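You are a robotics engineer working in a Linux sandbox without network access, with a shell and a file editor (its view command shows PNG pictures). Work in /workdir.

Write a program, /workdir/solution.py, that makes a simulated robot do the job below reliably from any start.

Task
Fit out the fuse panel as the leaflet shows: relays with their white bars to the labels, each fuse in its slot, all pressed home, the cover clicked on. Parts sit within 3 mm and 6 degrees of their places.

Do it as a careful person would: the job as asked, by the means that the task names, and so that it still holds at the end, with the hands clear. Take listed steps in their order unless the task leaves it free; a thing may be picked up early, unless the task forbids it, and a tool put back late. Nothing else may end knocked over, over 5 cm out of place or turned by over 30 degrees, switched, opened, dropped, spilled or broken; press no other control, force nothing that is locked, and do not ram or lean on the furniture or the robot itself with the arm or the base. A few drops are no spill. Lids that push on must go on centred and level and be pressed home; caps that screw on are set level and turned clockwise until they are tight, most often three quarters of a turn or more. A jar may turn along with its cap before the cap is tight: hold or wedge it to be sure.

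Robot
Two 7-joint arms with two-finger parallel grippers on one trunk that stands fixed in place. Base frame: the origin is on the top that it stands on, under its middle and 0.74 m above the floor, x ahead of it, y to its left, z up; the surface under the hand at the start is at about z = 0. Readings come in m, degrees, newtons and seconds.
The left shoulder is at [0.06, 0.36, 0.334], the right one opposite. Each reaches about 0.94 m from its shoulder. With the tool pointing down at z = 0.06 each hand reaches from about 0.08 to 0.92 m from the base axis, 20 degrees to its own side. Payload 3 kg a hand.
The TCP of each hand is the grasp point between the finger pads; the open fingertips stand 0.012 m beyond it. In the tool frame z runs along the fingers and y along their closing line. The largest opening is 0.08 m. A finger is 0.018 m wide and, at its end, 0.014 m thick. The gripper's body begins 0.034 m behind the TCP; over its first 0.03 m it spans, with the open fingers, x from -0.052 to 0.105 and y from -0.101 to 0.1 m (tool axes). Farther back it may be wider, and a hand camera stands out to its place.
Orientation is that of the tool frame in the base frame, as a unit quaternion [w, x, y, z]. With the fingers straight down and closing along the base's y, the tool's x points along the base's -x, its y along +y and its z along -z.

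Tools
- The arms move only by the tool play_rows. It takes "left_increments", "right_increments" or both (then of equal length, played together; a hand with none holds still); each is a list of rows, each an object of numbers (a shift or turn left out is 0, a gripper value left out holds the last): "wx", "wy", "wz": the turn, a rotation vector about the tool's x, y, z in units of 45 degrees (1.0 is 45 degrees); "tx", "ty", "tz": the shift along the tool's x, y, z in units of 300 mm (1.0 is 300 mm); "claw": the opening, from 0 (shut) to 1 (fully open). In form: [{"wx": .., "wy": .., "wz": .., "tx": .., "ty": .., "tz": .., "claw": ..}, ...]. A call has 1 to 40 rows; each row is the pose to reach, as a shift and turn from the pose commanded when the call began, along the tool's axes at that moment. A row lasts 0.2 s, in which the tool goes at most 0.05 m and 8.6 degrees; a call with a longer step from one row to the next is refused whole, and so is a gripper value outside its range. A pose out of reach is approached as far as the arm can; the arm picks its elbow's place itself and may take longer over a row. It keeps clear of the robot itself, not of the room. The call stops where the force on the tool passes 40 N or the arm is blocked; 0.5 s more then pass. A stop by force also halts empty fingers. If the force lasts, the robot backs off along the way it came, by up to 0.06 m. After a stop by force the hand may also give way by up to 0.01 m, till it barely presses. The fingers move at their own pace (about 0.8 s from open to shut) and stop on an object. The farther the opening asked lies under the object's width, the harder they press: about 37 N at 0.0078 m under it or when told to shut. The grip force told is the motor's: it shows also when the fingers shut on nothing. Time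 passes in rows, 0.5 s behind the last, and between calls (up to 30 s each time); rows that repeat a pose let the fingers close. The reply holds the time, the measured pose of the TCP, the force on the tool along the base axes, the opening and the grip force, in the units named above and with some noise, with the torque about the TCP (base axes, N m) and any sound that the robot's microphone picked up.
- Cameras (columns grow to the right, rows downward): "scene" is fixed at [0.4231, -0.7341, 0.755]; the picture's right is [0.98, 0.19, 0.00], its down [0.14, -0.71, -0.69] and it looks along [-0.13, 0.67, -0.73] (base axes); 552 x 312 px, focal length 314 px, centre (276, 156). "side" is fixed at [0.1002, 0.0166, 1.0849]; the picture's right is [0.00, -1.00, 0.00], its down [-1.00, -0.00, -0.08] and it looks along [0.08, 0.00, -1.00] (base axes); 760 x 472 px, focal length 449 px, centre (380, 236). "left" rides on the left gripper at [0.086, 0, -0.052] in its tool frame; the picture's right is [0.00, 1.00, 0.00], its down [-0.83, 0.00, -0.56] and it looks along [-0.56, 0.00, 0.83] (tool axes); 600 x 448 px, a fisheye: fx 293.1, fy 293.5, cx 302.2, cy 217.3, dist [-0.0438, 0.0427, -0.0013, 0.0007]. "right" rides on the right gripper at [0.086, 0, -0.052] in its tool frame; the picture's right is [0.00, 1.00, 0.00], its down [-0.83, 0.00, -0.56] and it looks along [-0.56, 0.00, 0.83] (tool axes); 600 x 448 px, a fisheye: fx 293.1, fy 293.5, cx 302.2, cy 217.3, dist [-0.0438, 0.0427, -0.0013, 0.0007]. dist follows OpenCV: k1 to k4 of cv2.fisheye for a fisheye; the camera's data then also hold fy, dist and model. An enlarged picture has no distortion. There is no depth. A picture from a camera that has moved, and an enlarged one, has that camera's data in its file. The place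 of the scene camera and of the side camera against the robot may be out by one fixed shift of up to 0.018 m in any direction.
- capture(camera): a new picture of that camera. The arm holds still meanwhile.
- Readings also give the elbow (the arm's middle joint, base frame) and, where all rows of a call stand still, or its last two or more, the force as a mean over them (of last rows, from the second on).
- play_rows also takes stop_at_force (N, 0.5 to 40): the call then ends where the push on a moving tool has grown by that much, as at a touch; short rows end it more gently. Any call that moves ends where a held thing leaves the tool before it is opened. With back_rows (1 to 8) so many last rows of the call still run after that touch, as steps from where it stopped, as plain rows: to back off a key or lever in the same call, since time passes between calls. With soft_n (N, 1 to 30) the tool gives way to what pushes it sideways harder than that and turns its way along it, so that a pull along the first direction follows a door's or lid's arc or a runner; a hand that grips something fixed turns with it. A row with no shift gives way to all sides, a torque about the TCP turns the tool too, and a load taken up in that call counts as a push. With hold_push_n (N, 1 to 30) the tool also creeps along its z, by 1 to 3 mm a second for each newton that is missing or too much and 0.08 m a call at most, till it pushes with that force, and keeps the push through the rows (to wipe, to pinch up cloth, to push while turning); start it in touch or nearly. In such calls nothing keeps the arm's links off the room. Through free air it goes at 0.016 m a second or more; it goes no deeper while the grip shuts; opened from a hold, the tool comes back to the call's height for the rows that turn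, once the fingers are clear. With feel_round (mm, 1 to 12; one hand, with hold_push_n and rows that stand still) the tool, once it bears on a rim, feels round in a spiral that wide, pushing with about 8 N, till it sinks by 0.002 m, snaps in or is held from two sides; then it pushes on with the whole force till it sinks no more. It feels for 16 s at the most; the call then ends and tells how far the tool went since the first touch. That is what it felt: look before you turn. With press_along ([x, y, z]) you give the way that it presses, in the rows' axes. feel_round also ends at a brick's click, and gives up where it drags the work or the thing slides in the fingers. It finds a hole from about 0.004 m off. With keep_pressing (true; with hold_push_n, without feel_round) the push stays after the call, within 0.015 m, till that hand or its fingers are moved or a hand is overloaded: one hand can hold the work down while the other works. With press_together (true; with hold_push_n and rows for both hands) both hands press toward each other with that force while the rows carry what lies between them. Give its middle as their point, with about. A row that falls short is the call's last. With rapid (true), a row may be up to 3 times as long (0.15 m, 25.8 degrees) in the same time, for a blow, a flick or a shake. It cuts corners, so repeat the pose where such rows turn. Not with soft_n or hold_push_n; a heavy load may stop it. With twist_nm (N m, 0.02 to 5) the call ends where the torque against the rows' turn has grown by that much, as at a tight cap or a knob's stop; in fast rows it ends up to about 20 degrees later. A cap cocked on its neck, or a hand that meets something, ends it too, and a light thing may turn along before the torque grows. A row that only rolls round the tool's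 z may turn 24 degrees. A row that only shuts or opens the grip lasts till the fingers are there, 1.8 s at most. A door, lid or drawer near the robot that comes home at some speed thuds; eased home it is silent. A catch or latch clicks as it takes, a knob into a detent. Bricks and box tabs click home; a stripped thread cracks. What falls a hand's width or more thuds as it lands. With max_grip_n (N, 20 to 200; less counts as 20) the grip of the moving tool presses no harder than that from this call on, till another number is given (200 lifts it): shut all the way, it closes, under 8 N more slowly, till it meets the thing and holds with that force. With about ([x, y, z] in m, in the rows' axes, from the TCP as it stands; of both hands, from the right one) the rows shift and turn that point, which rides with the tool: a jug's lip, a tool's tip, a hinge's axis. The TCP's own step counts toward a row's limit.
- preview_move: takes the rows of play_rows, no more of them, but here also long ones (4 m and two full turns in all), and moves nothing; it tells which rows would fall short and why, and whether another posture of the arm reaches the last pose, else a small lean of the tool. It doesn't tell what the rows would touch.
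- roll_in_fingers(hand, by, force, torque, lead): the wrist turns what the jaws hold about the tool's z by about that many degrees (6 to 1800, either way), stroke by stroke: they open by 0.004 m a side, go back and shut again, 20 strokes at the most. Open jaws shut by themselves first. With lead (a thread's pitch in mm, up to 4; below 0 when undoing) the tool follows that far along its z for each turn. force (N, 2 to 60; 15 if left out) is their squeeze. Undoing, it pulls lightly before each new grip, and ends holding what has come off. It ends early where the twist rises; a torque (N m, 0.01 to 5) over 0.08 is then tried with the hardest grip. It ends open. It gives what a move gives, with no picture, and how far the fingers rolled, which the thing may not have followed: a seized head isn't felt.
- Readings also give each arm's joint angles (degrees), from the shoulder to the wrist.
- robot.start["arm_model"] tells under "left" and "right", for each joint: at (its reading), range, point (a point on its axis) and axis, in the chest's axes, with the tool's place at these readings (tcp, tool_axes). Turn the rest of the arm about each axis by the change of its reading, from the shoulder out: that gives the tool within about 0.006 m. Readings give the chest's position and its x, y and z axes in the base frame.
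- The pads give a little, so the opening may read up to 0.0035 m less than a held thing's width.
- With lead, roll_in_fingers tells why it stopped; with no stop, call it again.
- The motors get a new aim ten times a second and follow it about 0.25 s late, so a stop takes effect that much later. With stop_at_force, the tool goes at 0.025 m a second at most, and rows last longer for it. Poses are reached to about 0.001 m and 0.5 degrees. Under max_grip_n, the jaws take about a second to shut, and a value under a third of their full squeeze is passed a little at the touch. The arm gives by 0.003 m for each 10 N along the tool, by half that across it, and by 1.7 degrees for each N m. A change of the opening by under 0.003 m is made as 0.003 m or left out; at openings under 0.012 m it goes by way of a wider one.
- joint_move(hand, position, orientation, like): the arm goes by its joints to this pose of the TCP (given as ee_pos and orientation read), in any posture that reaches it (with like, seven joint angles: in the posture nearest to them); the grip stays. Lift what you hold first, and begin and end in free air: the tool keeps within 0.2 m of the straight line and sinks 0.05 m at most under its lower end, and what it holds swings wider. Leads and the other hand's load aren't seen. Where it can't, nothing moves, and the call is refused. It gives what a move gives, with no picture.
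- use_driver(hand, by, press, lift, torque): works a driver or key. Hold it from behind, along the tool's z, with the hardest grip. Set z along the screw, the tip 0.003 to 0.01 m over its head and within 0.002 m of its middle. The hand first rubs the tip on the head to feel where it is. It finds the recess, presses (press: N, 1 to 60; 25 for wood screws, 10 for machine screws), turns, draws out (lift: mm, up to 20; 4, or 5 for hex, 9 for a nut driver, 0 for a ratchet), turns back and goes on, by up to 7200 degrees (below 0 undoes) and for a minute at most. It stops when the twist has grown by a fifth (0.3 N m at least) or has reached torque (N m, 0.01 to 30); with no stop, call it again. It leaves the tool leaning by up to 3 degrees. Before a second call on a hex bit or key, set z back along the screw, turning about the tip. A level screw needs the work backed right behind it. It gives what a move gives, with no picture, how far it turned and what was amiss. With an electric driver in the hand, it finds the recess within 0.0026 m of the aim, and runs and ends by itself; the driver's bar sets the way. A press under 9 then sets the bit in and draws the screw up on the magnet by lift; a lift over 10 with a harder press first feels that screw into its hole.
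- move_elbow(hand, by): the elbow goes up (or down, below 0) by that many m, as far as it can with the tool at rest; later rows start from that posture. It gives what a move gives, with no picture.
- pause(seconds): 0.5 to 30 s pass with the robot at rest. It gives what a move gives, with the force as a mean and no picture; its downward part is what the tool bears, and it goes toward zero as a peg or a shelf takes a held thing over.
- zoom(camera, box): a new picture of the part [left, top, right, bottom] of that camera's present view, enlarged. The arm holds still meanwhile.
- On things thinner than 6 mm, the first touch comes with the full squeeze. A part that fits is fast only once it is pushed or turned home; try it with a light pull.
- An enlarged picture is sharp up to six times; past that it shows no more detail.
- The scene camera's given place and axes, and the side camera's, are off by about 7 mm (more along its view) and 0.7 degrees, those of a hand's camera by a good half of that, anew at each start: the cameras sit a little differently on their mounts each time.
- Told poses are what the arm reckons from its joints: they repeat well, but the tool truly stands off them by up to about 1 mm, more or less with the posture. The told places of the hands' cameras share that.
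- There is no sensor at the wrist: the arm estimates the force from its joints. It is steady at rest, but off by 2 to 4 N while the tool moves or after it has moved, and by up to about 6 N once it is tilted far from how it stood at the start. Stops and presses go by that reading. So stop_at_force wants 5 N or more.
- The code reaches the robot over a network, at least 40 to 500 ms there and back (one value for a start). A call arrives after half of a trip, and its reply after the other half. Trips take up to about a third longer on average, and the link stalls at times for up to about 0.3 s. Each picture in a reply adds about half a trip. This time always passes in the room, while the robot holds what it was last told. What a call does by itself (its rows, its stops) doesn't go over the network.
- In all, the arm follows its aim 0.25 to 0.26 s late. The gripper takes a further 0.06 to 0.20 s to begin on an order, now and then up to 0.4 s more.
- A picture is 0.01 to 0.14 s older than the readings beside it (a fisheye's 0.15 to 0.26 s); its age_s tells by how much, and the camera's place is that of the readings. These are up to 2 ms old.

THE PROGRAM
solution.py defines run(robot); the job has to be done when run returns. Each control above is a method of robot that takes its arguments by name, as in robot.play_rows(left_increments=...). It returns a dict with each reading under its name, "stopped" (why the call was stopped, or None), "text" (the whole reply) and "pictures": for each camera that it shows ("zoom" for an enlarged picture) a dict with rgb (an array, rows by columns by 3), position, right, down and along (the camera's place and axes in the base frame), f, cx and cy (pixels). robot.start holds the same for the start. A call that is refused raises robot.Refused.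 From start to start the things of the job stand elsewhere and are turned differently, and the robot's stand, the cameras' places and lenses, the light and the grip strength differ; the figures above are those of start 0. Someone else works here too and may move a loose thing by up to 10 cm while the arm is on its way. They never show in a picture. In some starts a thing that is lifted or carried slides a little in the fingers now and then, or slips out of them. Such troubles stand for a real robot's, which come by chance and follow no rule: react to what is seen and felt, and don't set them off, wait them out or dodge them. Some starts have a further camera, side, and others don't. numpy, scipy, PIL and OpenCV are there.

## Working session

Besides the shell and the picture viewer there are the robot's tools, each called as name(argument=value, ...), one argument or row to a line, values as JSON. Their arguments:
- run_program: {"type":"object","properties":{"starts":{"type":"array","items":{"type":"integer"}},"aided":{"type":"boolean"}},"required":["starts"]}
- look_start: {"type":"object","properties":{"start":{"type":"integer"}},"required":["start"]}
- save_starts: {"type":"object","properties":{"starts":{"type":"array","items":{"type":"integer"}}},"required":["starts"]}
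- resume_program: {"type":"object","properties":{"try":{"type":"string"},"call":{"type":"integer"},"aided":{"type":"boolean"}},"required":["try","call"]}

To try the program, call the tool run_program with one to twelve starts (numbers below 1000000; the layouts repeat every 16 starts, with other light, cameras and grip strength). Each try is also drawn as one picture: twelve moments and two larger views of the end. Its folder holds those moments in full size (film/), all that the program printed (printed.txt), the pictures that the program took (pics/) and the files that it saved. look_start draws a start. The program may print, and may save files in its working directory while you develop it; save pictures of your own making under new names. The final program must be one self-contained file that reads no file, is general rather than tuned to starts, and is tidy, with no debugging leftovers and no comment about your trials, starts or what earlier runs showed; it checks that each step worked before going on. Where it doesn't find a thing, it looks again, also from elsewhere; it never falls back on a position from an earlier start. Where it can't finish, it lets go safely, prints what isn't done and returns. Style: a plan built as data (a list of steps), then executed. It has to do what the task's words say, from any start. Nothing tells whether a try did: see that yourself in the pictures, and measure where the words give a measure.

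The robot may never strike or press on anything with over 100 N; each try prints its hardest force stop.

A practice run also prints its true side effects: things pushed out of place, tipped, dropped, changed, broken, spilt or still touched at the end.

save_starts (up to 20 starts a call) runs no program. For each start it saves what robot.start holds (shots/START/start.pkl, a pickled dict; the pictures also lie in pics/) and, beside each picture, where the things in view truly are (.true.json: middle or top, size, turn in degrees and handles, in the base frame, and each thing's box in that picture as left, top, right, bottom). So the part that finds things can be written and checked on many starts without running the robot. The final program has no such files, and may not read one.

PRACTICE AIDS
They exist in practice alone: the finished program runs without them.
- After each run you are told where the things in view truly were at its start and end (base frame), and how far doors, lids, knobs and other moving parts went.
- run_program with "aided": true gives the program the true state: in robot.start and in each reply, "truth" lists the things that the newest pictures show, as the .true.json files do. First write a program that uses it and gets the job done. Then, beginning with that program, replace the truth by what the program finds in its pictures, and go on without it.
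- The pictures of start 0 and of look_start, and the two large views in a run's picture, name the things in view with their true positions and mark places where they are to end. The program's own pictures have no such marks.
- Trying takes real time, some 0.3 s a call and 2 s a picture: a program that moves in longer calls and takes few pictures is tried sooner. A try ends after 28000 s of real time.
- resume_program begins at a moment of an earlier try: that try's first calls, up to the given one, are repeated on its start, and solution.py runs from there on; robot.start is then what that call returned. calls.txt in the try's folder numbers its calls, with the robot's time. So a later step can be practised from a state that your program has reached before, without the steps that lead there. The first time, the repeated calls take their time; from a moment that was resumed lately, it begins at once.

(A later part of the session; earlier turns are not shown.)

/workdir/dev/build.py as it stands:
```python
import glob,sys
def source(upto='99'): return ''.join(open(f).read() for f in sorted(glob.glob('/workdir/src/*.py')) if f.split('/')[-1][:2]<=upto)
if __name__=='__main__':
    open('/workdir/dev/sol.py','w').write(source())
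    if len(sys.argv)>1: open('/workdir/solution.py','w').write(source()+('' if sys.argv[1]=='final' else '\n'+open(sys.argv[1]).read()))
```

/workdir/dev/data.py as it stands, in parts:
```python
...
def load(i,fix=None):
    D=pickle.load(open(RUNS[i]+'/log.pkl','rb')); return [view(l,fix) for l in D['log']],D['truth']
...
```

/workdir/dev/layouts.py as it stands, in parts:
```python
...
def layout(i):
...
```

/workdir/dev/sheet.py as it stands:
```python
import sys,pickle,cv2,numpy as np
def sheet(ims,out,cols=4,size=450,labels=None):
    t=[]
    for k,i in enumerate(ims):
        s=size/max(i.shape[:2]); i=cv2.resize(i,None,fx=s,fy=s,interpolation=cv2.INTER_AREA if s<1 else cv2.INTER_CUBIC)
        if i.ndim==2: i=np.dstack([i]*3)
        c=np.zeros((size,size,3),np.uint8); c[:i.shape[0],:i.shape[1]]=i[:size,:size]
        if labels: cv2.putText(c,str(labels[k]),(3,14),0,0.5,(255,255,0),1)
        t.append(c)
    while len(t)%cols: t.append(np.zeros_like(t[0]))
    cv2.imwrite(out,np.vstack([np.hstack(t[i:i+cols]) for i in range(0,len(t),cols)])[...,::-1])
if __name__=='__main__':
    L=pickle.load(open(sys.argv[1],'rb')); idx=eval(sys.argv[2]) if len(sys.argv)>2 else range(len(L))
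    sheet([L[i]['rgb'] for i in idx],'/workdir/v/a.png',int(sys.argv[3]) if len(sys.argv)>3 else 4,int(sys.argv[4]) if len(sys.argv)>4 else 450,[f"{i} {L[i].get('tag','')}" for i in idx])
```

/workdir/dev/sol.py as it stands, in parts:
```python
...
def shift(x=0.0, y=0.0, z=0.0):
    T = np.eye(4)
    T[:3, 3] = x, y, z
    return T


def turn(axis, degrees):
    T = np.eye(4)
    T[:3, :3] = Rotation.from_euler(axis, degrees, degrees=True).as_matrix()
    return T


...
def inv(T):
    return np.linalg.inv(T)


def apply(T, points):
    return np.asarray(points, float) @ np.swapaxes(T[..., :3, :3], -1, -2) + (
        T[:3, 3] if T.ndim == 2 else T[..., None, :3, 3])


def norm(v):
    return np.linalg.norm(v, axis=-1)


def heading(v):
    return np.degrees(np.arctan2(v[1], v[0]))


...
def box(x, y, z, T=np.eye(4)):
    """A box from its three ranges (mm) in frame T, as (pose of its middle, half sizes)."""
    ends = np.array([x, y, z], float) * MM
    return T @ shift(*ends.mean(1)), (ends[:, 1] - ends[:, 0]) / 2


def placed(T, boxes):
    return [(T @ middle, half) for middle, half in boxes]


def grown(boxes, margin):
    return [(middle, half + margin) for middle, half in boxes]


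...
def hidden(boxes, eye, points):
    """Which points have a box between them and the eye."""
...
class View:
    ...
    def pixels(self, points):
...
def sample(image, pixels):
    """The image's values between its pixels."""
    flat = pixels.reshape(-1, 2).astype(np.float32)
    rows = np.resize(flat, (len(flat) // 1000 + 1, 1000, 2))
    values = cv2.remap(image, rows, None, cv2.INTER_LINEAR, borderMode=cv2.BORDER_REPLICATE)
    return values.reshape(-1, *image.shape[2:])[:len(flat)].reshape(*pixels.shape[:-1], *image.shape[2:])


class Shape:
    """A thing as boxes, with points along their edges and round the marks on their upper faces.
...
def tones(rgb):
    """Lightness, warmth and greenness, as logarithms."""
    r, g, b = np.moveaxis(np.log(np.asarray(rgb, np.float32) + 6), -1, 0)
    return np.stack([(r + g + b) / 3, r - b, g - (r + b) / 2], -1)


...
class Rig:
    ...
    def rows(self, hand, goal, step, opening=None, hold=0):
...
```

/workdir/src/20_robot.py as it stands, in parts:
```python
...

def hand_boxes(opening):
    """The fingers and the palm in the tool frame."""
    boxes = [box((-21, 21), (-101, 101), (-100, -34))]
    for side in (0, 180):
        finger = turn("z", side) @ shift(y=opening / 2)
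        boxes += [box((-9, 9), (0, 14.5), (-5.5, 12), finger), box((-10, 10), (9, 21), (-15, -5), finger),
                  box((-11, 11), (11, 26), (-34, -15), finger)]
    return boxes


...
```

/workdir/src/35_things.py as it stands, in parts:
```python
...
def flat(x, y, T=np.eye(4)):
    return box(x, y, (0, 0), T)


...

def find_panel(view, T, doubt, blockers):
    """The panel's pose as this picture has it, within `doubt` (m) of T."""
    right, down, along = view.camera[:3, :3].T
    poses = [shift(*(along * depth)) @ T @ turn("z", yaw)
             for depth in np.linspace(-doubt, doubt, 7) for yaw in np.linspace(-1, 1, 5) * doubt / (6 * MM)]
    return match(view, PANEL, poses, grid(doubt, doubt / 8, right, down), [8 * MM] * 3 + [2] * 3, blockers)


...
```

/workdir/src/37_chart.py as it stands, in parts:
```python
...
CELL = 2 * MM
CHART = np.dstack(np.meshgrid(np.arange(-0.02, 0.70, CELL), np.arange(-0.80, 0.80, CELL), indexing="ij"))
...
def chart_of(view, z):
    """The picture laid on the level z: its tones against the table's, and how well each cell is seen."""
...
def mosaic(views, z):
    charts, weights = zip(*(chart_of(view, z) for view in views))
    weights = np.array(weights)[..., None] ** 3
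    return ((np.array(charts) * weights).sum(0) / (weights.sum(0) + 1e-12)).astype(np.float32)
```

View /workdir/v/a.png

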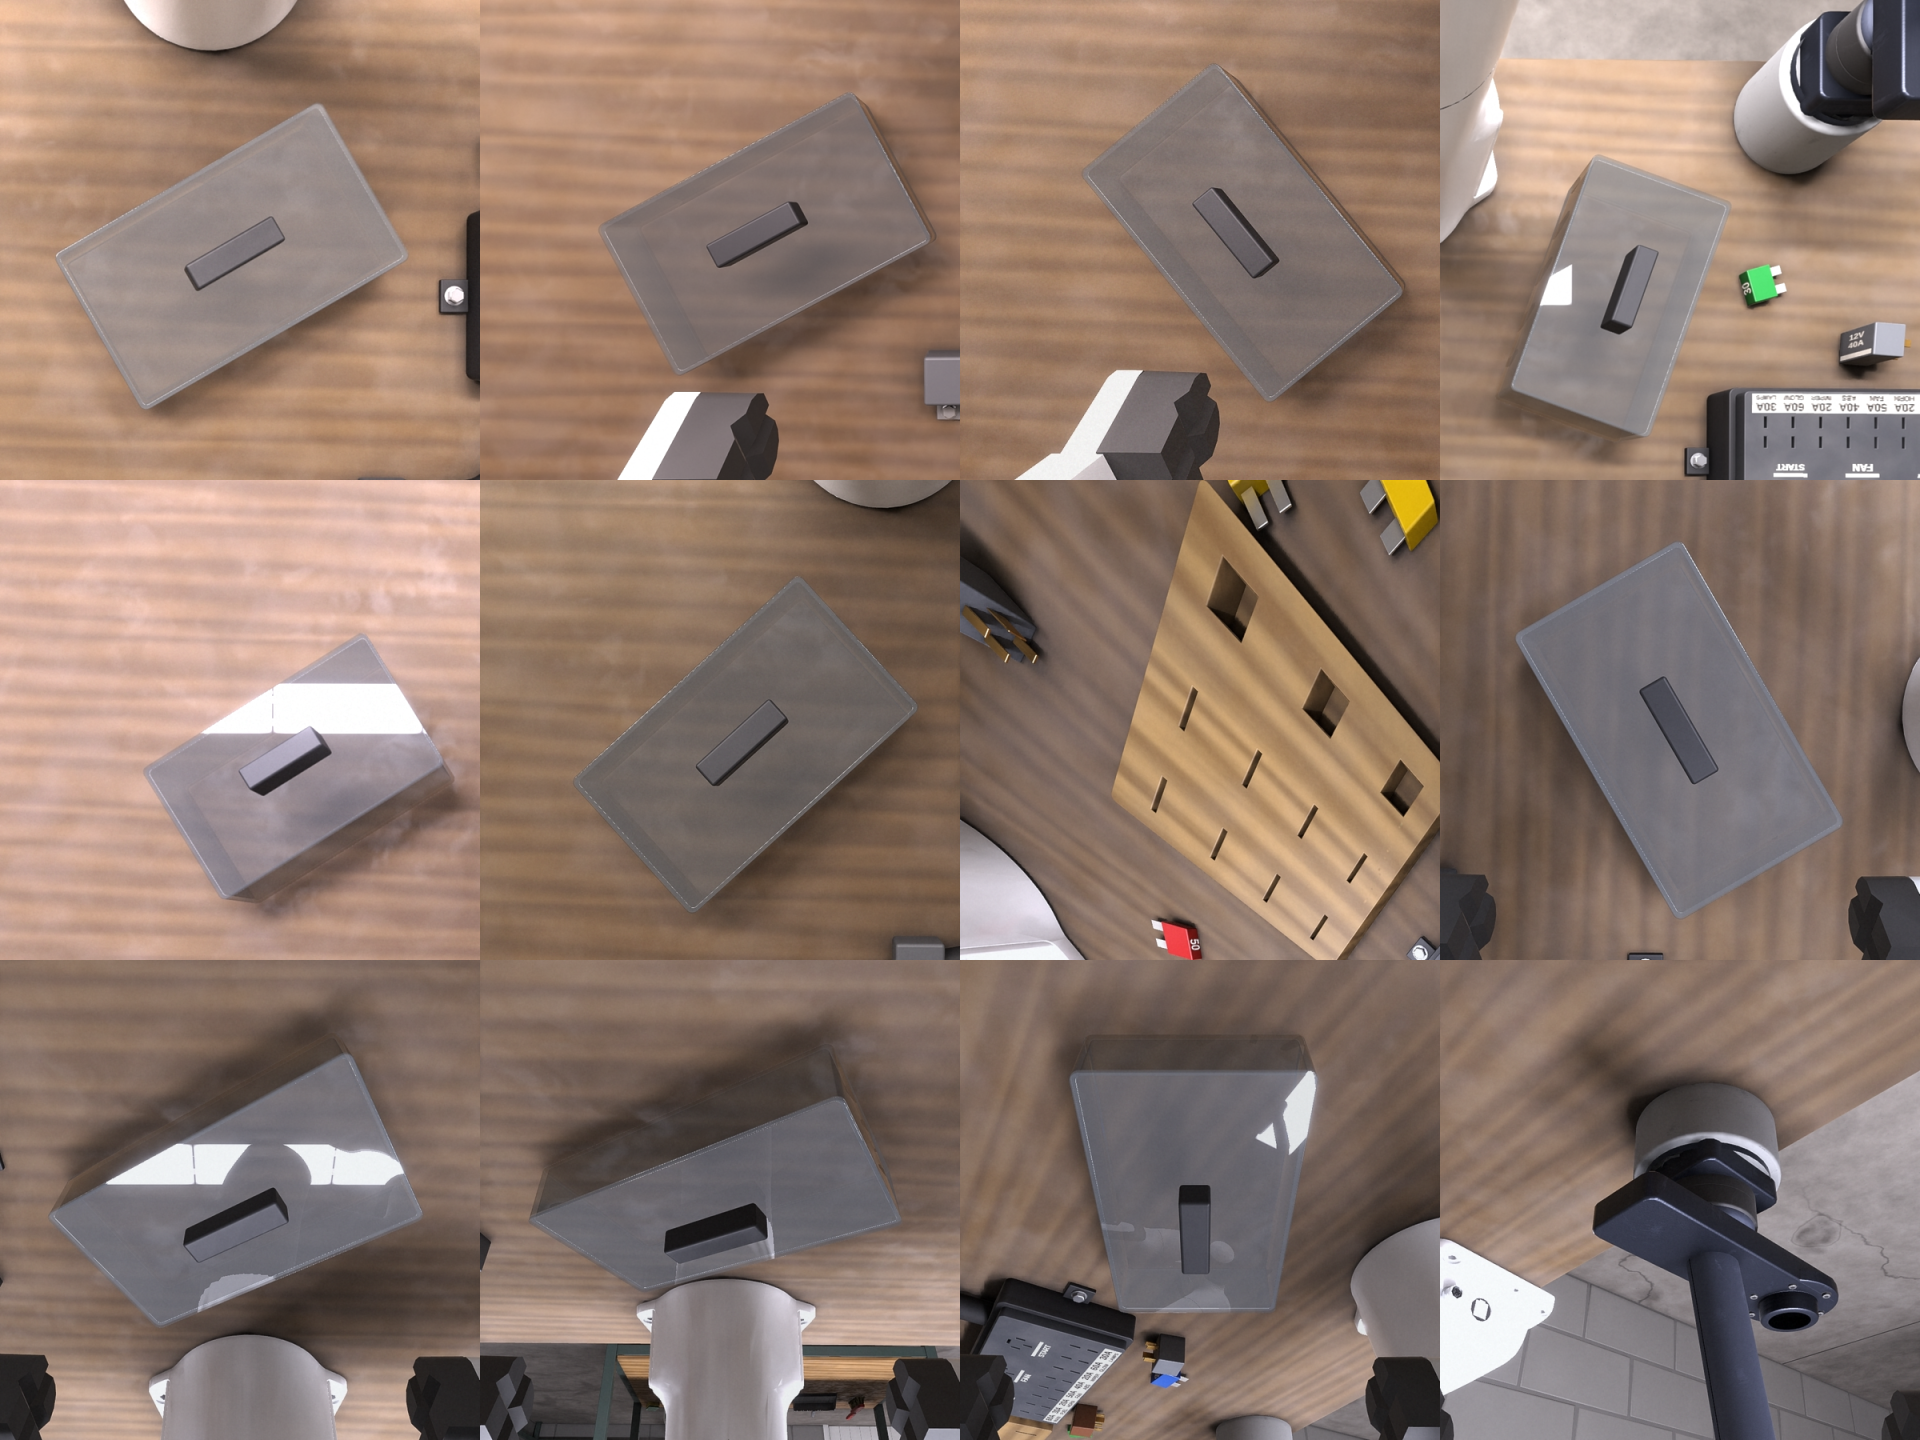

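View /workdir/v/b.png

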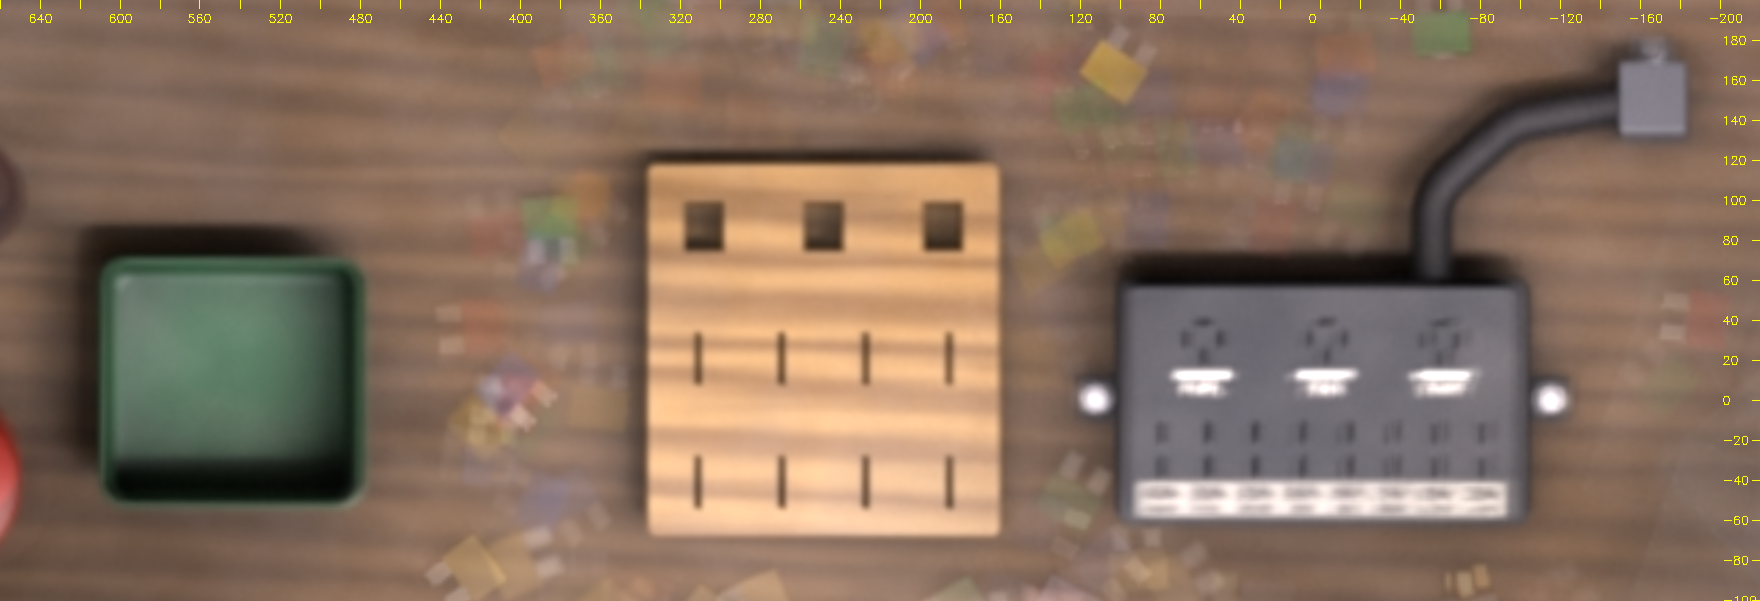

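```bash
cd /workdir && python3 - <<'E'
s=open('/workdir/src/35_things.py').read()
s=s.replace('''def find_panel(''','''def rod(a, b, radius, z):
    """A box round a level rod from a to b (mm)."""
    way = np.subtract(b, a)
    return box((0, norm(way)), (-radius, radius), z, shift(*np.multiply(a, MM)) @ turn("z", heading(way)))


CABLE = [(58, -55), (100, -57), (120, -72), (139, -100), (148, -150)]
PANEL_BOXES = ([box((-56, 56), (-98, 98), (-8, 0)), box((-60, 60), (-102, 102), (-33, -8)),
                box((-11, 11), (-126, 126), (-33, -28)), box((-7, 7), (-122, 122), (-33, -23)),
                box((132, 170), (-183, -148), (-33, -5)), box((170, 186), (-176, -156), (-33, -25))]
               + [rod(a, b, 10, (-33, -11)) for a, b in zip(CABLE, CABLE[1:])])
HOLDER_TOP = 18 * MM
HOLDER = Shape([(box((-93, 93), (-88, 88), (-18, 0)), 0.8 * MM)],
               [(flat((x - 12.5, x + 12.5), (y - 1.5, y + 1.5)), -1) for x in (-66, -4) for y in (-63, -21, 21, 63)]
               + [(flat((49.5, 74.5), (y - 10, y + 10)), -1) for y in (-60, 0, 60)], 4 * MM)
COVER_TOP = 43 * MM
COVER = Shape([(box((-102, 102), (-60, 60), (-0.2, 0)), 0), (box((-30, 30), (-8, 8), (0, 16)), 0.8 * MM)], step=3 * MM)
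COVER_BOXES = [box((-102, 102), (-60, 60), (-43, 0)), COVER.boxes[1]]
TRAY_BOXES = [box((-66, 66), (-66, 66), (0, 38))]
LEAFLET_LEAN = 27


def find_panel(''')
s+='''def colour_of(view, kind, T, blockers):
    """The name of the body's colour, from its purest spots; None if it has none of the known ones."""
    spots = np.array(list(itertools.product((-1, -0.8, -0.4, 0, 0.4, 0.8, 1), repeat=3)))
    spots = spots[(np.abs(spots) == 1).sum(1) == 1]
    outward = np.where(np.abs(spots) == 1, spots, 0) @ T[:3, :3].T
    points = apply(T, spots * kind.half)
    facing = ((view.eye - points) * outward).sum(1) > 0.15 * norm(view.eye - points)
    points = points[facing & ~hidden([*blockers, *placed(T, grown(kind.legs, MM))], view.eye, points)]
    rgb = sample(cv2.GaussianBlur(view.rgb.astype(np.float32), (0, 0), 1.5), view.pixels(points))
    if len(rgb) < 8:
        return None
    purity = np.ptp(rgb, axis=1) / (rgb.max(1) + 40)
    r, g, b = np.median(rgb[np.argsort(-purity)[:max(5, len(rgb) // 5)]], 0)
    return r, g, b


'''
open('/workdir/src/35_things.py','w').write(s)
s=open('/workdir/src/37_chart.py').read()
s+='''def ramp(values, low, high):
    return np.clip((values - low) / (high - low), 0, 1).astype(np.float32)


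def rectangles(marked, length, width, z, count=1):
    """The poses at which a rectangle covers the most marked cells and has the fewest round it."""
    marked = cv2.resize(marked, None, fx=0.5, fy=0.5, interpolation=cv2.INTER_AREA)
    steps = np.arange(-36, 37) * 2 * CELL
    around = np.stack(np.meshgrid(steps, steps, [0], indexing="ij"), -1)[:, :, 0]
    yaws, scores = np.arange(-90, 90, 3), []
    for yaw in yaws:
        out = (np.abs(around @ turn("z", yaw)[:3, :2]) - [length / 2, width / 2]).max(-1)
        inside = ramp(out, CELL, -CELL)
        band = ramp(out, 16 * MM, 14 * MM) - inside
        scores.append(cv2.filter2D(marked, -1, inside / inside.sum() - band / band.sum()))
    best, which, found = np.max(scores, 0), np.argmax(scores, 0), []
    places = CHART[::2, ::2] + CELL / 2
    for _ in range(count):
        cell = np.unravel_index(best.argmax(), best.shape)
        if best[cell] > 0.4:
            found.append(shift(*places[cell], z) @ turn("z", yaws[which[cell]]))
        best[norm(places - places[cell]) < 0.9 * width] = 0
    return found


def grey_rectangles(views):
    """Where the panel and its cover may be."""
    _, warmth, green = np.moveaxis(mosaic(views, 0.033), -1, 0)
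    return rectangles(ramp(warmth, -0.1, -0.22) * ramp(green, 0.2, 0.1), 0.204, 0.12, 0, count=3)


def leaflet_boxes(views):
    """A leaning box for each sheet of paper that stands at the far side of the table."""
    light, warmth, _ = np.moveaxis(mosaic(views, 0), -1, 0)
    paper = ndimage.binary_opening((warmth < -0.12) & (light > 0.3) & (CHART[..., 0] > 0.42), np.ones((3, 3)))
    labels, count = ndimage.label(paper)
    boxes = []
    for sheet in (labels == k + 1 for k in range(count)):
        if sheet.any(0).sum() * CELL < 0.12:
            continue
        foot = CHART[sheet.argmax(0), np.arange(sheet.shape[1])][sheet.any(0)]
        slopes = np.tan(np.radians(np.arange(-25, 25, 0.25)))
        offsets = foot[:, 0] - np.outer(slopes, foot[:, 1])
        nearest = np.percentile(offsets, 15, axis=1)
        on_line = np.abs(offsets - nearest[:, None] - MM) < 2.5 * MM
        k = on_line.sum(1).argmax()
        T = shift(nearest[k]) @ turn("z", -np.degrees(np.arctan(slopes[k])))
        along = foot[on_line[k], 1] / MM / np.cos(np.arctan(slopes[k]))
        boxes.append(box((0, 120), (along.min() - 12, along.max() + 12), (-10, 305), T @ turn("y", LEAFLET_LEAN)))
    return boxes


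def oddness(views, known):
    """How unlike bare table each cell looks, leaving out what the known boxes cover."""
    total, weight = 0, 1e-4
    for view in views:
        chart, seen = chart_of(view, 0.008)
        points = np.dstack([CHART, np.zeros(CHART.shape[:2])])[seen > 0]
        seen[seen > 0] *= ~hidden(grown(known, 3 * MM), view.eye, points + [0, 0, 0.008])
        shade = ndimage.zoom(ndimage.median_filter(chart[::8, ::8, 0], 9), 8, order=1)
        odd = np.maximum.reduce([ramp(np.abs(chart[..., 1]), 0.12, 0.3), ramp(np.abs(chart[..., 2]), 0.05, 0.12),
                                 ramp(chart[..., 0] - shade, 0.35, 0.6)])
        total, weight = total + odd * seen ** 2, weight + seen ** 2
    return (total / weight).astype(np.float32)


def odd_spots(odd):
    """Places where a part may lie, the likeliest first, and boxes round what is too large to be one."""
    large, _ = ndimage.label(ndimage.binary_opening(odd > 0.5, np.ones((23, 23))))
    clutter = [box(*(np.array([CHART[cells][0, 0], CHART[cells][-1, -1]]).T / MM), (0, 130))
               for cells in ndimage.find_objects(large)]
    blurred = cv2.GaussianBlur(odd, (0, 0), 4) * (large == 0)
    merit = blurred - cv2.GaussianBlur(odd, (0, 0), 16)
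    peaks = (merit == ndimage.maximum_filter(merit, 13)) & (merit > 0.1)
    return CHART[peaks][np.argsort(-merit[peaks])], clutter, -np.sort(-merit[peaks])


'''
open('/workdir/src/37_chart.py','w').write(s)
s=open('/workdir/src/20_robot.py').read()
s=s.replace('''

def hand_boxes''','''ARM_FEET = [box((-130, 72), (-92, 92), (0, 300), shift(0.06, 0.36 * side)) for side in (1, -1)]


def hand_boxes''')
open('/workdir/src/20_robot.py','w').write(s)
E
python3 dev/build.py; cd dev; cat > t_survey.py <<'E'
from data import *
from layouts import layout
import time
MM=0.001
np.set_printoptions(precision=1,suppress=True,linewidth=200)
FIX=pickle.load(open('fix.pkl','rb')); rows=[]
for i in range(16):
    V,T=load(i,FIX[i]); O=[v for v in V if v.tag=='over']; t0=time.time(); L=layout(i); P=FIX[i]['panel']
    G=S.grey_rectangles(O); e=lambda X,c:(X[:2,3]-np.array(c)[:2])*1000
    C=min(G,key=lambda X:S.norm(e(X,L['cover']['centre']))); Pp=min(G,key=lambda X:S.norm(e(X,L['panel'])))
    m=S.mosaic(O,0.018); H=S.rectangles(S.ramp(m[...,1],0.08,0.2)*S.ramp(m[...,0],0,0.2),0.186,0.176,0.018)[0]; TR=S.rectangles(S.ramp(m[...,2],0.1,0.2),0.125,0.125,0)
    LF=S.leaflet_boxes(O); lt=L['leaf']; foot=S.shift(*lt['centre'][:2])@S.turn('z',lt['yaw']+90)@S.shift(-0.0965)
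    lf=min(LF,key=lambda b:S.norm(b[0][:2,3]-lt['centre'][:2])); c=S.apply(S.inv(foot)@lf[0],[[-lf[1][0],s*lf[1][1],-lf[1][2]+0.01] for s in(-1,1)])*1000
    known=S.placed(P,S.PANEL_BOXES)+S.placed(H,S.HOLDER.boxes)+S.placed(C@S.shift(z=0.043),S.COVER_BOXES)+[b for t in TR for b in S.placed(t,S.TRAY_BOXES)]+LF+S.ROBOT_POST+S.ARM_FEET
    odd=S.oddness(O,known); sp,cl,me=S.odd_spots(odd)
    D=np.array([S.norm(sp-t['centre'][:2]) for t in L['parts']])
    print(i,len(G),'cov',e(C,L['cover']['centre']),round((S.heading(C[:3,0])-L['cover']['yaw']+90)%180-90),'pan',e(Pp,L['panel']),'hold',e(H,L['holder']),round(S.heading(H[:3,0])),len(TR),'leaf',len(LF),c[:,:2].ravel(),'spots',len(sp),'maxd %.0f'%(D.min(1).max()*1000),'rank',D.argmin(1).max(),'min merit %.2f'%me[D.argmin(1)].min(),len(cl),'t %.1f'%(time.time()-t0))
    im=np.dstack([odd*255]*3).astype(np.uint8)
    px=lambda p:(int((p[1]+0.8)/0.002),int((p[0]+0.02)/0.002))
    for k,p in enumerate(sp): cv2.circle(im,px(p),9,(0,255,0) if k in D.argmin(1) else (0,0,255))
    for b in cl: cv2.rectangle(im,px(b[0][:3,3]-b[1]),px(b[0][:3,3]+b[1]),(255,100,0))
    rows.append(im[::-1,::-1])
cv2.imwrite('../v/a.png',cv2.resize(np.vstack([np.hstack(rows[k:k+3]) for k in range(0,15,3)]),None,fx=0.8,fy=0.8,interpolation=cv2.INTER_AREA))
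E
python3 t_survey.py
```

```text
0 3 cov [-2. -1.] 0 pan [-1.  2.] hold [ 6. -3.] -87 1 leaf 2 [   2.7 -221.1    2.7  218. ] spots 37 maxd 14 rank 12 min merit 0.38 2 t 5.9
1 3 cov [-1. -1.] 1 pan [-1.  2.] hold [2. 1.] 0 1 leaf 2 [   0.9 -218.    -1.   220. ] spots 35 maxd 8 rank 10 min merit 0.65 2 t 5.4
2 3 cov [ 2. -2.] 0 pan [ 3. -2.] hold [6. 1.] -3 1 leaf 3 [   6.2 -219.     2.4  221.4] spots 49 maxd 11 rank 12 min merit 0.69 2 t 5.3
3 3 cov [-1. -2.] -1 pan [-1. -2.] hold [10.  1.] -90 1 leaf 2 [   3.  -224.4    6.9  221.6] spots 42 maxd 11 rank 11 min merit 0.67 2 t 4.3
4 3 cov [ 2. -5.] -1 pan [ 3. -6.] hold [10. -3.] -90 1 leaf 2 [   6.7 -220.3    4.8  217.9] spots 53 maxd 8 rank 12 min merit 0.67 3 t 4.1
5 3 cov [2. 0.] 1 pan [ 3. -4.] hold [10. -1.] -87 1 leaf 2 [   7.7 -221.7    3.9  218.9] spots 33 maxd 11 rank 13 min merit 0.45 2 t 4.7
6 3 cov [-2. -4.] 0 pan [-1. -2.] hold [ 2. -3.] 0 1 leaf 2 [   4.9 -223.4   -0.9  216.7] spots 43 maxd 8 rank 11 min merit 0.66 2 t 5.7
7 3 cov [-1. -4.] 0 pan [-1. -6.] hold [10. -3.] -87 1 leaf 1 [   4.2 -219.9    4.2  218.3] spots 49 maxd 12 rank 15 min merit 0.59 4 t 5.6
8 3 cov [-2.  0.] -2 pan [ 3. -2.] hold [6. 1.] -90 1 leaf 1 [   3.1 -218.     5.   220.9] spots 45 maxd 7 rank 10 min merit 0.69 2 t 5.5
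9 3 cov [-1.  2.] 0 pan [-1. -2.] hold [6. 1.] -90 1 leaf 2 [   2.1 -220.     2.1  219. ] spots 46 maxd 8 rank 19 min merit 0.57 2 t 5.8Traceback (most recent call last):
  File "/workdir/dev/t_survey.py", line 11, in <module>
    m=S.mosaic(O,0.018); H=S.rectangles(S.ramp(m[...,1],0.08,0.2)*S.ramp(m[...,0],0,0.2),0.186,0.176,0.018)[0]; TR=S.rectangles(S.ramp(m[...,2],0.1,0.2),0.125,0.125,0)
                           ~~~~~~~~~~~~~~~~~~~~~~~~~~~~~~~~~~~~~~~~~~~~~~~~~~~~~~~~~~~~~~~~~~~~~~~~~~~~~~~~^^^
IndexError: list index out of range
```

View /workdir/v/a.png

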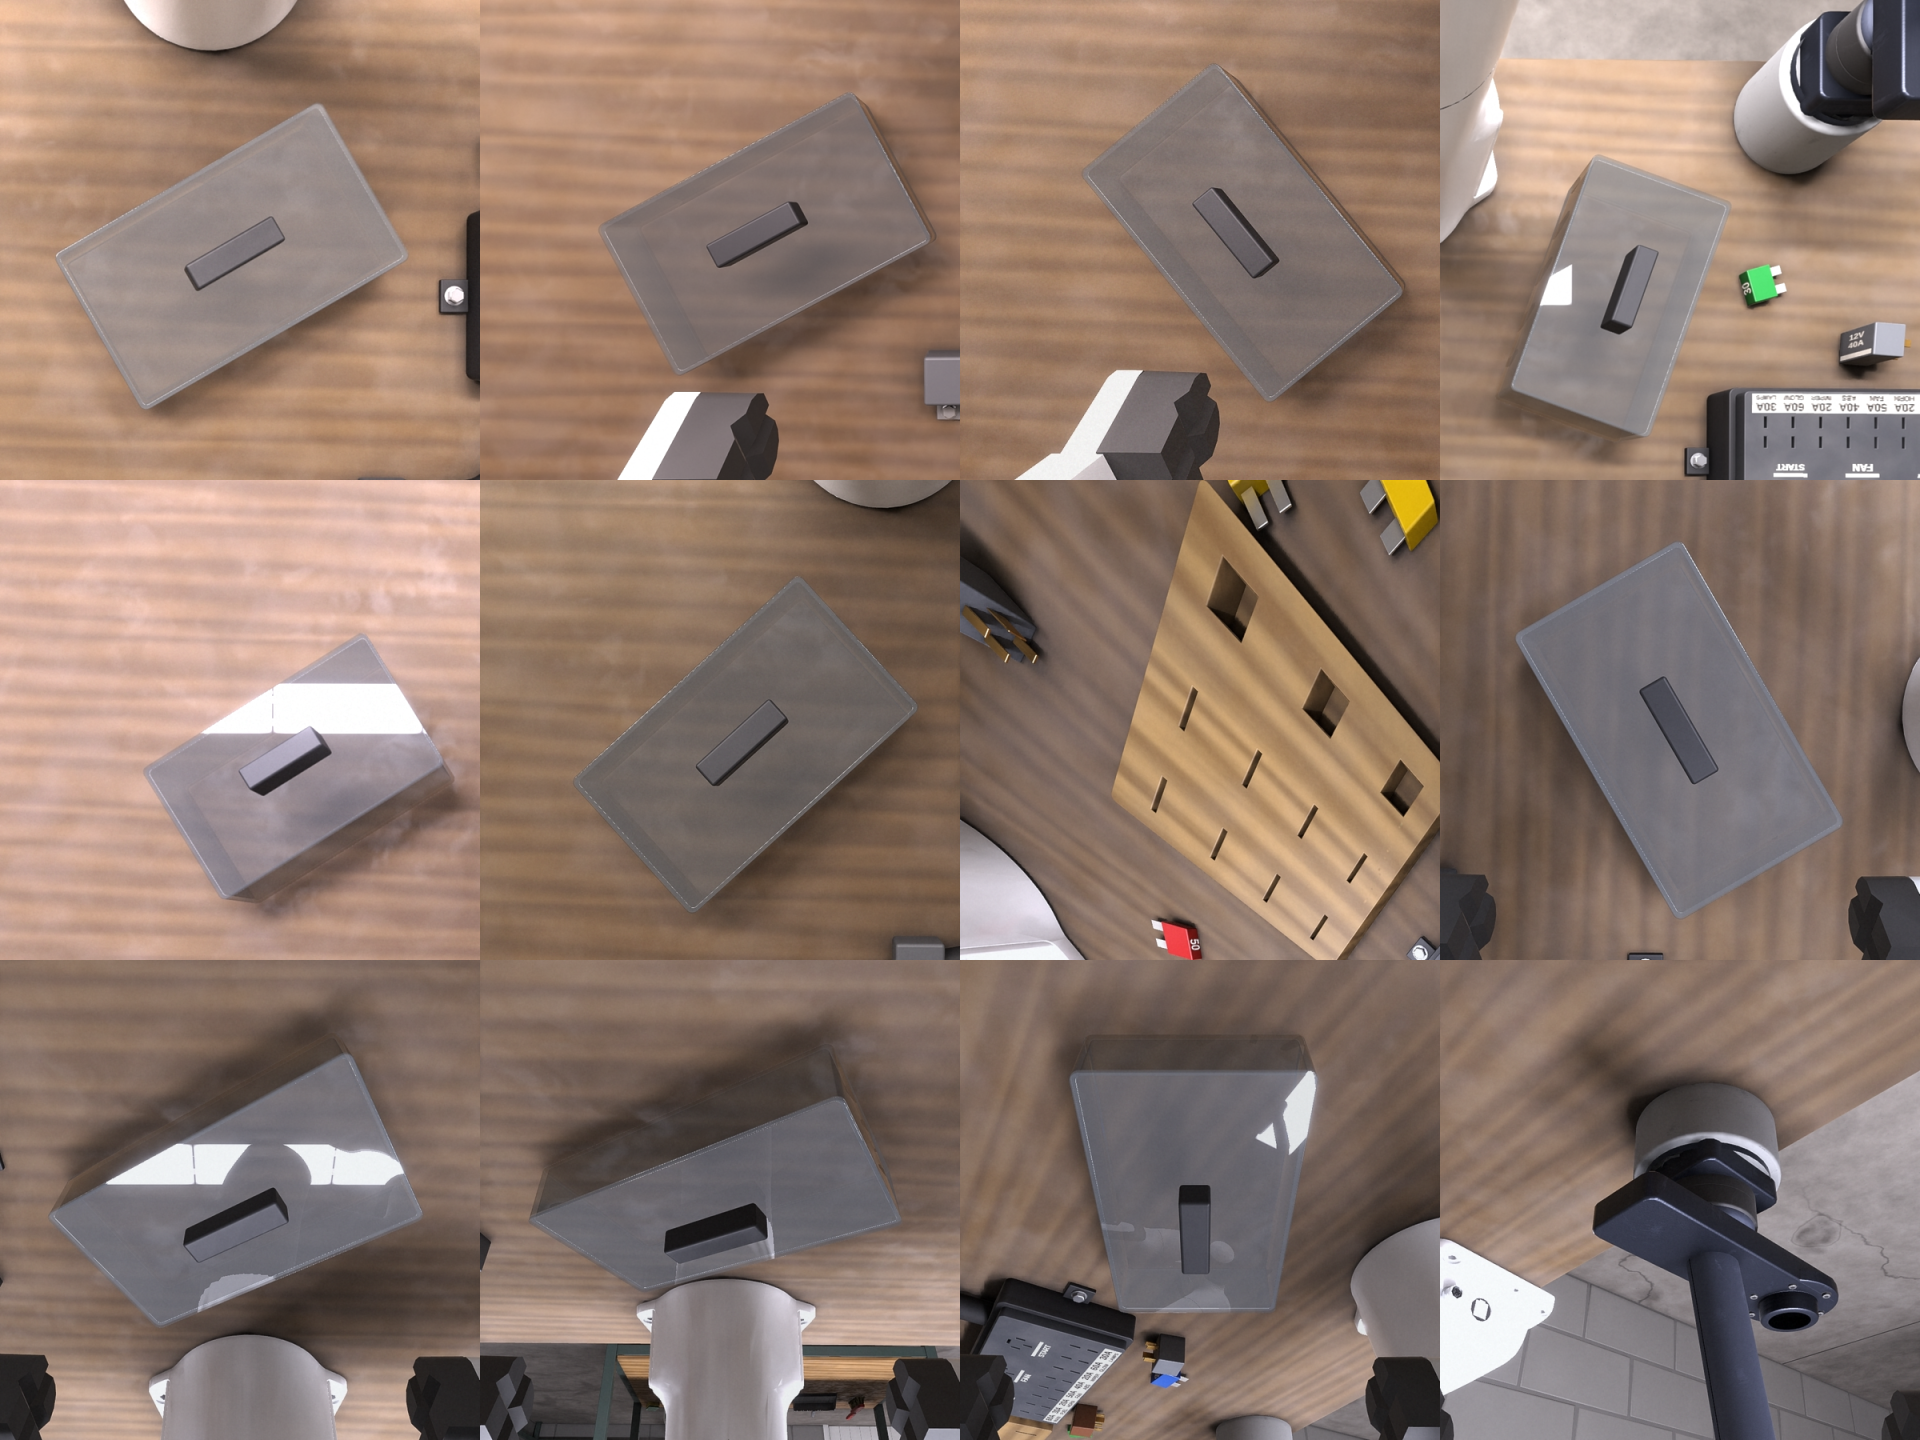

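```bash
cd /workdir/dev; python3 - <<'E'
from data import *
from layouts import layout
np.set_printoptions(precision=2,suppress=True,linewidth=200)
FIX=pickle.load(open('fix.pkl','rb')); C={}
for i in range(16):
    V,T=load(i,FIX[i]); O=[v for v in V if v.tag=='over']; L=layout(i); m=S.mosaic(O,0.018)
    d=np.abs(S.CHART-L['holder']).max(-1); pn=(np.abs(S.CHART-L['panel'])/[0.05,0.09]).max(-1)<1; cv=S.norm(S.CHART-L['cover']['centre'][:2])<0.05
    print(i,'holder',np.percentile(m[d<0.08],[15,50],axis=0).ravel(),'band',np.percentile(m[(d>0.1)&(d<0.12)],[50,85],axis=0).ravel(),'panel',np.median(m[pn],0),'cover',np.median(m[cv],0))
OUT=pickle.load(open('parts.pkl','rb'))
import colorsys
for i in range(16):
    V,T=load(i,FIX[i])
    for ii,k,n,sc,so,X,d,dy in OUT:
        if ii==i:
            v=V[k]; r,g,b=S.colour_of(v,S.FUSE if n=='fuse' else S.RELAY,X,v.hand_boxes); h,s,val=colorsys.rgb_to_hsv(r,g,b)
            C.setdefault(v.truth['name'],[]).append(((h*360+60)%360-60,s,val))
for n,c in C.items():
    c=np.array(c); print(n,'hue',np.percentile(c[:,0],[0,10,50,90,100]),'sat',np.percentile(c[:,1],[0,10,50,90,100]),'val',np.percentile(c[:,2],[0,50,100]))
E
```

```text
0 holder [0.14 0.1  0.03 0.32 0.18 0.04] band [-0.02 -0.   -0.    0.08  0.05  0.01] panel [ 0.03 -0.38 -0.02] cover [-0.07 -0.3  -0.01]
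1 holder [0.12 0.12 0.03 0.29 0.2  0.05] band [-0.03  0.01 -0.    0.09  0.05  0.01] panel [ 0.   -0.38 -0.02] cover [-0.06 -0.32 -0.01]
2 holder [0.19 0.09 0.02 0.35 0.17 0.04] band [-0.02  0.01 -0.    0.11  0.05  0.01] panel [-0.02 -0.39 -0.02] cover [ 0.01 -0.29 -0.01]
3 holder [0.16 0.09 0.02 0.31 0.17 0.04] band [-0.05 -0.01 -0.    0.07  0.03  0.  ] panel [-0.06 -0.38 -0.02] cover [-0.07 -0.27 -0.01]
4 holder [0.19 0.06 0.03 0.36 0.16 0.04] band [-0.02  0.   -0.    0.13  0.05  0.01] panel [-0.01 -0.38 -0.02] cover [-0.03 -0.28 -0.01]
5 holder [0.18 0.08 0.02 0.35 0.17 0.04] band [-0.01  0.   -0.    0.1   0.05  0.01] panel [-0.02 -0.38 -0.02] cover [-0.09 -0.31 -0.01]
6 holder [0.11 0.1  0.02 0.27 0.19 0.04] band [-0.08  0.   -0.    0.08  0.04  0.01] panel [-0.08 -0.38 -0.02] cover [-0.1  -0.27 -0.01]
7 holder [0.17 0.08 0.02 0.35 0.17 0.04] band [-0.04  0.01 -0.    0.11  0.05  0.01] panel [ 0.01 -0.38 -0.02] cover [-0.03 -0.28 -0.01]
8 holder [0.17 0.1  0.03 0.35 0.17 0.05] band [-0.07 -0.   -0.    0.08  0.04  0.01] panel [ 0.05 -0.38 -0.02] cover [ 0.11 -0.32 -0.01]
9 holder [0.19 0.07 0.02 0.36 0.16 0.04] band [-0.03  0.   -0.    0.08  0.05  0.01] panel [-0.   -0.37 -0.02] cover [-0.07 -0.28 -0.01]
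10 holder [0.18 0.04 0.02 0.32 0.12 0.03] band [-0.06 -0.   -0.    0.06  0.04  0.01] panel [-0.18 -0.38 -0.02] cover [ 0.04 -0.29 -0.01]
11 holder [0.12 0.1  0.03 0.28 0.18 0.05] band [-0.09  0.01 -0.   -0.    0.06  0.01] panel [-0.05 -0.38 -0.02] cover [-0.1  -0.28 -0.01]
12 holder [0.11 0.08 0.02 0.25 0.18 0.04] band [-0.13  0.   -0.   -0.03  0.04  0.  ] panel [-0.08 -0.39 -0.02] cover [ 0.23 -0.34 -0.01]
13 holder [0.14 0.08 0.02 0.32 0.17 0.04] band [-0.05  0.01 -0.    0.09  0.05  0.01] panel [-0.06 -0.37 -0.02] cover [-0.06 -0.29 -0.01]
14 holder [0.19 0.08 0.02 0.35 0.17 0.04] band [-0.02 -0.   -0.    0.08  0.04  0.  ] panel [-0.04 -0.37 -0.02] cover [-0.1  -0.27 -0.01]
15 holder [0.19 0.08 0.02 0.35 0.16 0.04] band [-0.05 -0.   -0.    0.1   0.06  0.01] panel [-0.03 -0.39 -0.02] cover [ 0.07 -0.29 -0.01]
yellow fuse hue [28.03 38.23 44.61 48.39 51.87] sat [0.36 0.77 0.85 0.93 0.98] val [ 50.3  175.93 254.86]
grey relay hue [-55.64  13.35  22.96 245.3  285.38] sat [0.06 0.09 0.27 0.41 0.57] val [ 30.99  67.74 182.47]
green fuse hue [100.   104.64 130.79 135.03 136.06] sat [0.46 0.52 0.69 0.71 0.72] val [ 39.46 155.98 213.03]
red fuse hue [-7.8  -1.84  0.41  4.67  6.85] sat [0.3  0.71 0.78 0.83 0.84] val [ 46.96 186.82 248.39]
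orange fuse hue [14.55 16.29 19.59 21.26 22.94] sat [0.78 0.8  0.86 0.89 0.91] val [ 72.97 214.81 254.57]
blue fuse hue [219.76 221.93 223.9  229.65 242.6 ] sat [0.22 0.55 0.73 0.8  0.81] val [ 60.31 218.8  254.4 ]
brown relay hue [16.28 16.53 19.43 23.29 25.65] sat [0.52 0.55 0.61 0.73 0.81] val [ 39.56 122.2  150.48]
```

```bash
cd /workdir/dev; python3 - <<'E'
from data import *
import itertools,colorsys
np.set_printoptions(precision=2,suppress=True,linewidth=200)
FIX=pickle.load(open('fix.pkl','rb')); OUT=pickle.load(open('parts.pkl','rb')); C={}
for i in range(16):
    V,T=load(i,FIX[i])
    for ii,k,n,sc,so,X,d,dy in OUT:
        if ii==i:
            v=V[k]; K=S.FUSE if n=='fuse' else S.RELAY
            sp=np.array([(a,np.sign(X[2,1]),b) for a in np.linspace(-.8,.8,5) for b in np.linspace(-.8,.8,5)])*K.half; p=S.apply(X,sp); p=p[~S.hidden(v.hand_boxes,v.eye,p)]
            rgb=np.median(S.sample(cv2.GaussianBlur(v.rgb.astype(np.float32),(0,0),1.5),v.pixels(p)),0); h,s,val=colorsys.rgb_to_hsv(*rgb)
            C.setdefault(v.truth['name'],[]).append(((h*360+60)%360-60,s,val,*S.tones(rgb)[1:],*(S.tones(rgb)-S.tones(np.median(v.rgb.reshape(-1,3),0)))[1:]))
for n,c in C.items():
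    c=np.array(c); c=c[np.argsort(c[:,1])]; print(n)
    if 'relay' in n: print('  ',' '.join('(%.2f %.2f|%.2f %.2f)'%tuple(x[3:]) for x in c))
    else: print('  ',' '.join('%d/%.2f/%d'%tuple(x[:3]) for x in c))
E
```

```text
yellow fuse
   193/0.00/254 62/0.00/254 42/0.01/252 132/0.04/240 201/0.04/249 95/0.06/248 60/0.09/242 58/0.17/243 57/0.26/239 59/0.33/254 56/0.40/250 57/0.40/248 42/0.48/253 40/0.49/233 53/0.51/254 49/0.73/236 58/0.74/253 47/0.76/253 48/0.76/243 53/0.76/254 57/0.77/253 47/0.81/237 48/0.82/241 48/0.83/248 49/0.84/254 45/0.87/250 45/0.88/252 46/0.91/254 43/0.91/235 46/0.93/226 47/0.94/254 44/0.97/236
grey relay
   (0.01 -0.02|-0.39 -0.01) (-0.04 -0.02|-0.42 -0.02) (0.01 -0.03|-0.38 -0.02) (0.00 -0.04|-0.44 -0.01) (-0.01 -0.04|-0.39 -0.02) (0.00 -0.05|-0.38 -0.02) (-0.01 -0.04|-0.38 -0.01) (-0.03 -0.04|-0.36 -0.01) (-0.01 -0.05|-0.42 -0.01) (0.02 -0.04|-0.39 -0.01) (-0.03 -0.04|-0.43 -0.03) (-0.04 -0.03|-0.42 -0.02) (0.06 -0.02|-0.39 -0.01) (0.06 -0.02|-0.40 -0.02) (-0.06 -0.02|-0.45 -0.02) (-0.06 -0.03|-0.42 -0.02) (-0.06 -0.03|-0.44 -0.02) (-0.05 -0.04|-0.38 -0.01) (-0.05 -0.04|-0.46 -0.02) (-0.04 -0.05|-0.42 -0.02) (0.05 -0.04|-0.40 -0.01) (-0.05 -0.05|-0.45 -0.02) (-0.06 -0.05|-0.35 -0.00) (-0.09 -0.02|-0.38 -0.01) (-0.09 -0.04|-0.42 -0.02) (-0.10 -0.05|-0.35 -0.03) (-0.07 -0.07|-0.35 0.00) (-0.10 -0.06|-0.37 -0.03) (-0.12 -0.04|-0.43 -0.00) (-0.12 -0.04|-0.39 -0.00) (-0.12 -0.08|-0.45 -0.01) (-0.13 -0.08|-0.45 -0.02)
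green fuse
   149/0.00/254 163/0.00/253 175/0.00/254 177/0.02/250 32/0.03/244 133/0.18/241 134/0.23/252 128/0.36/152 131/0.41/239 129/0.50/149 135/0.58/183 127/0.60/160 128/0.66/166 135/0.67/145 130/0.68/165 129/0.69/171 132/0.69/162 134/0.69/175 130/0.69/155 128/0.69/153 130/0.70/167 135/0.70/171 130/0.70/133 134/0.70/213 133/0.70/161 131/0.70/160 130/0.71/151 136/0.71/156 135/0.71/152 131/0.71/173 134/0.72/156
red fuse
   240/0.02/253 -6/0.06/239 -19/0.10/254 14/0.14/254 -11/0.22/244 -6/0.28/254 -9/0.33/234 0/0.76/171 0/0.76/247 0/0.78/227 0/0.80/206 0/0.80/189 0/0.81/185 0/0.83/208 0/0.83/187 0/0.83/205
orange fuse
   58/0.03/254 14/0.25/254 23/0.41/254 27/0.42/254 21/0.59/248 26/0.63/252 26/0.66/254 21/0.76/248 20/0.83/239 21/0.84/233 20/0.84/227 21/0.85/235 20/0.86/243 19/0.87/227 20/0.87/249 22/0.90/254
blue fuse
   -53/0.00/254 192/0.00/254 216/0.05/240 210/0.06/254 222/0.08/254 245/0.09/254 226/0.21/245 219/0.30/236 230/0.40/254 228/0.44/245 228/0.46/243 227/0.51/241 226/0.58/235 224/0.59/206 224/0.64/227 223/0.68/237 223/0.75/251 223/0.75/217 224/0.76/211 222/0.76/246 222/0.77/218 219/0.77/254 223/0.77/199 221/0.77/254 221/0.78/254 223/0.79/233 223/0.79/231 223/0.80/207 222/0.80/223 223/0.80/243 223/0.80/237 223/0.81/231
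brown relay
   (0.17 -0.06|-0.11 -0.06) (0.19 -0.08|-0.16 -0.04) (0.19 -0.10|-0.14 -0.04) (0.15 -0.12|-0.13 -0.04) (0.29 -0.07|-0.12 -0.06) (0.44 -0.10|0.00 -0.07) (0.67 -0.11|0.31 -0.06) (0.70 -0.11|0.38 -0.06) (0.76 -0.10|0.36 -0.07) (0.80 -0.11|0.42 -0.07) (0.81 -0.08|0.40 -0.06) (0.83 -0.11|0.37 -0.08) (0.84 -0.07|0.46 -0.06) (0.88 -0.10|0.42 -0.07) (0.87 -0.09|0.48 -0.06) (0.92 -0.06|0.41 -0.07)
```

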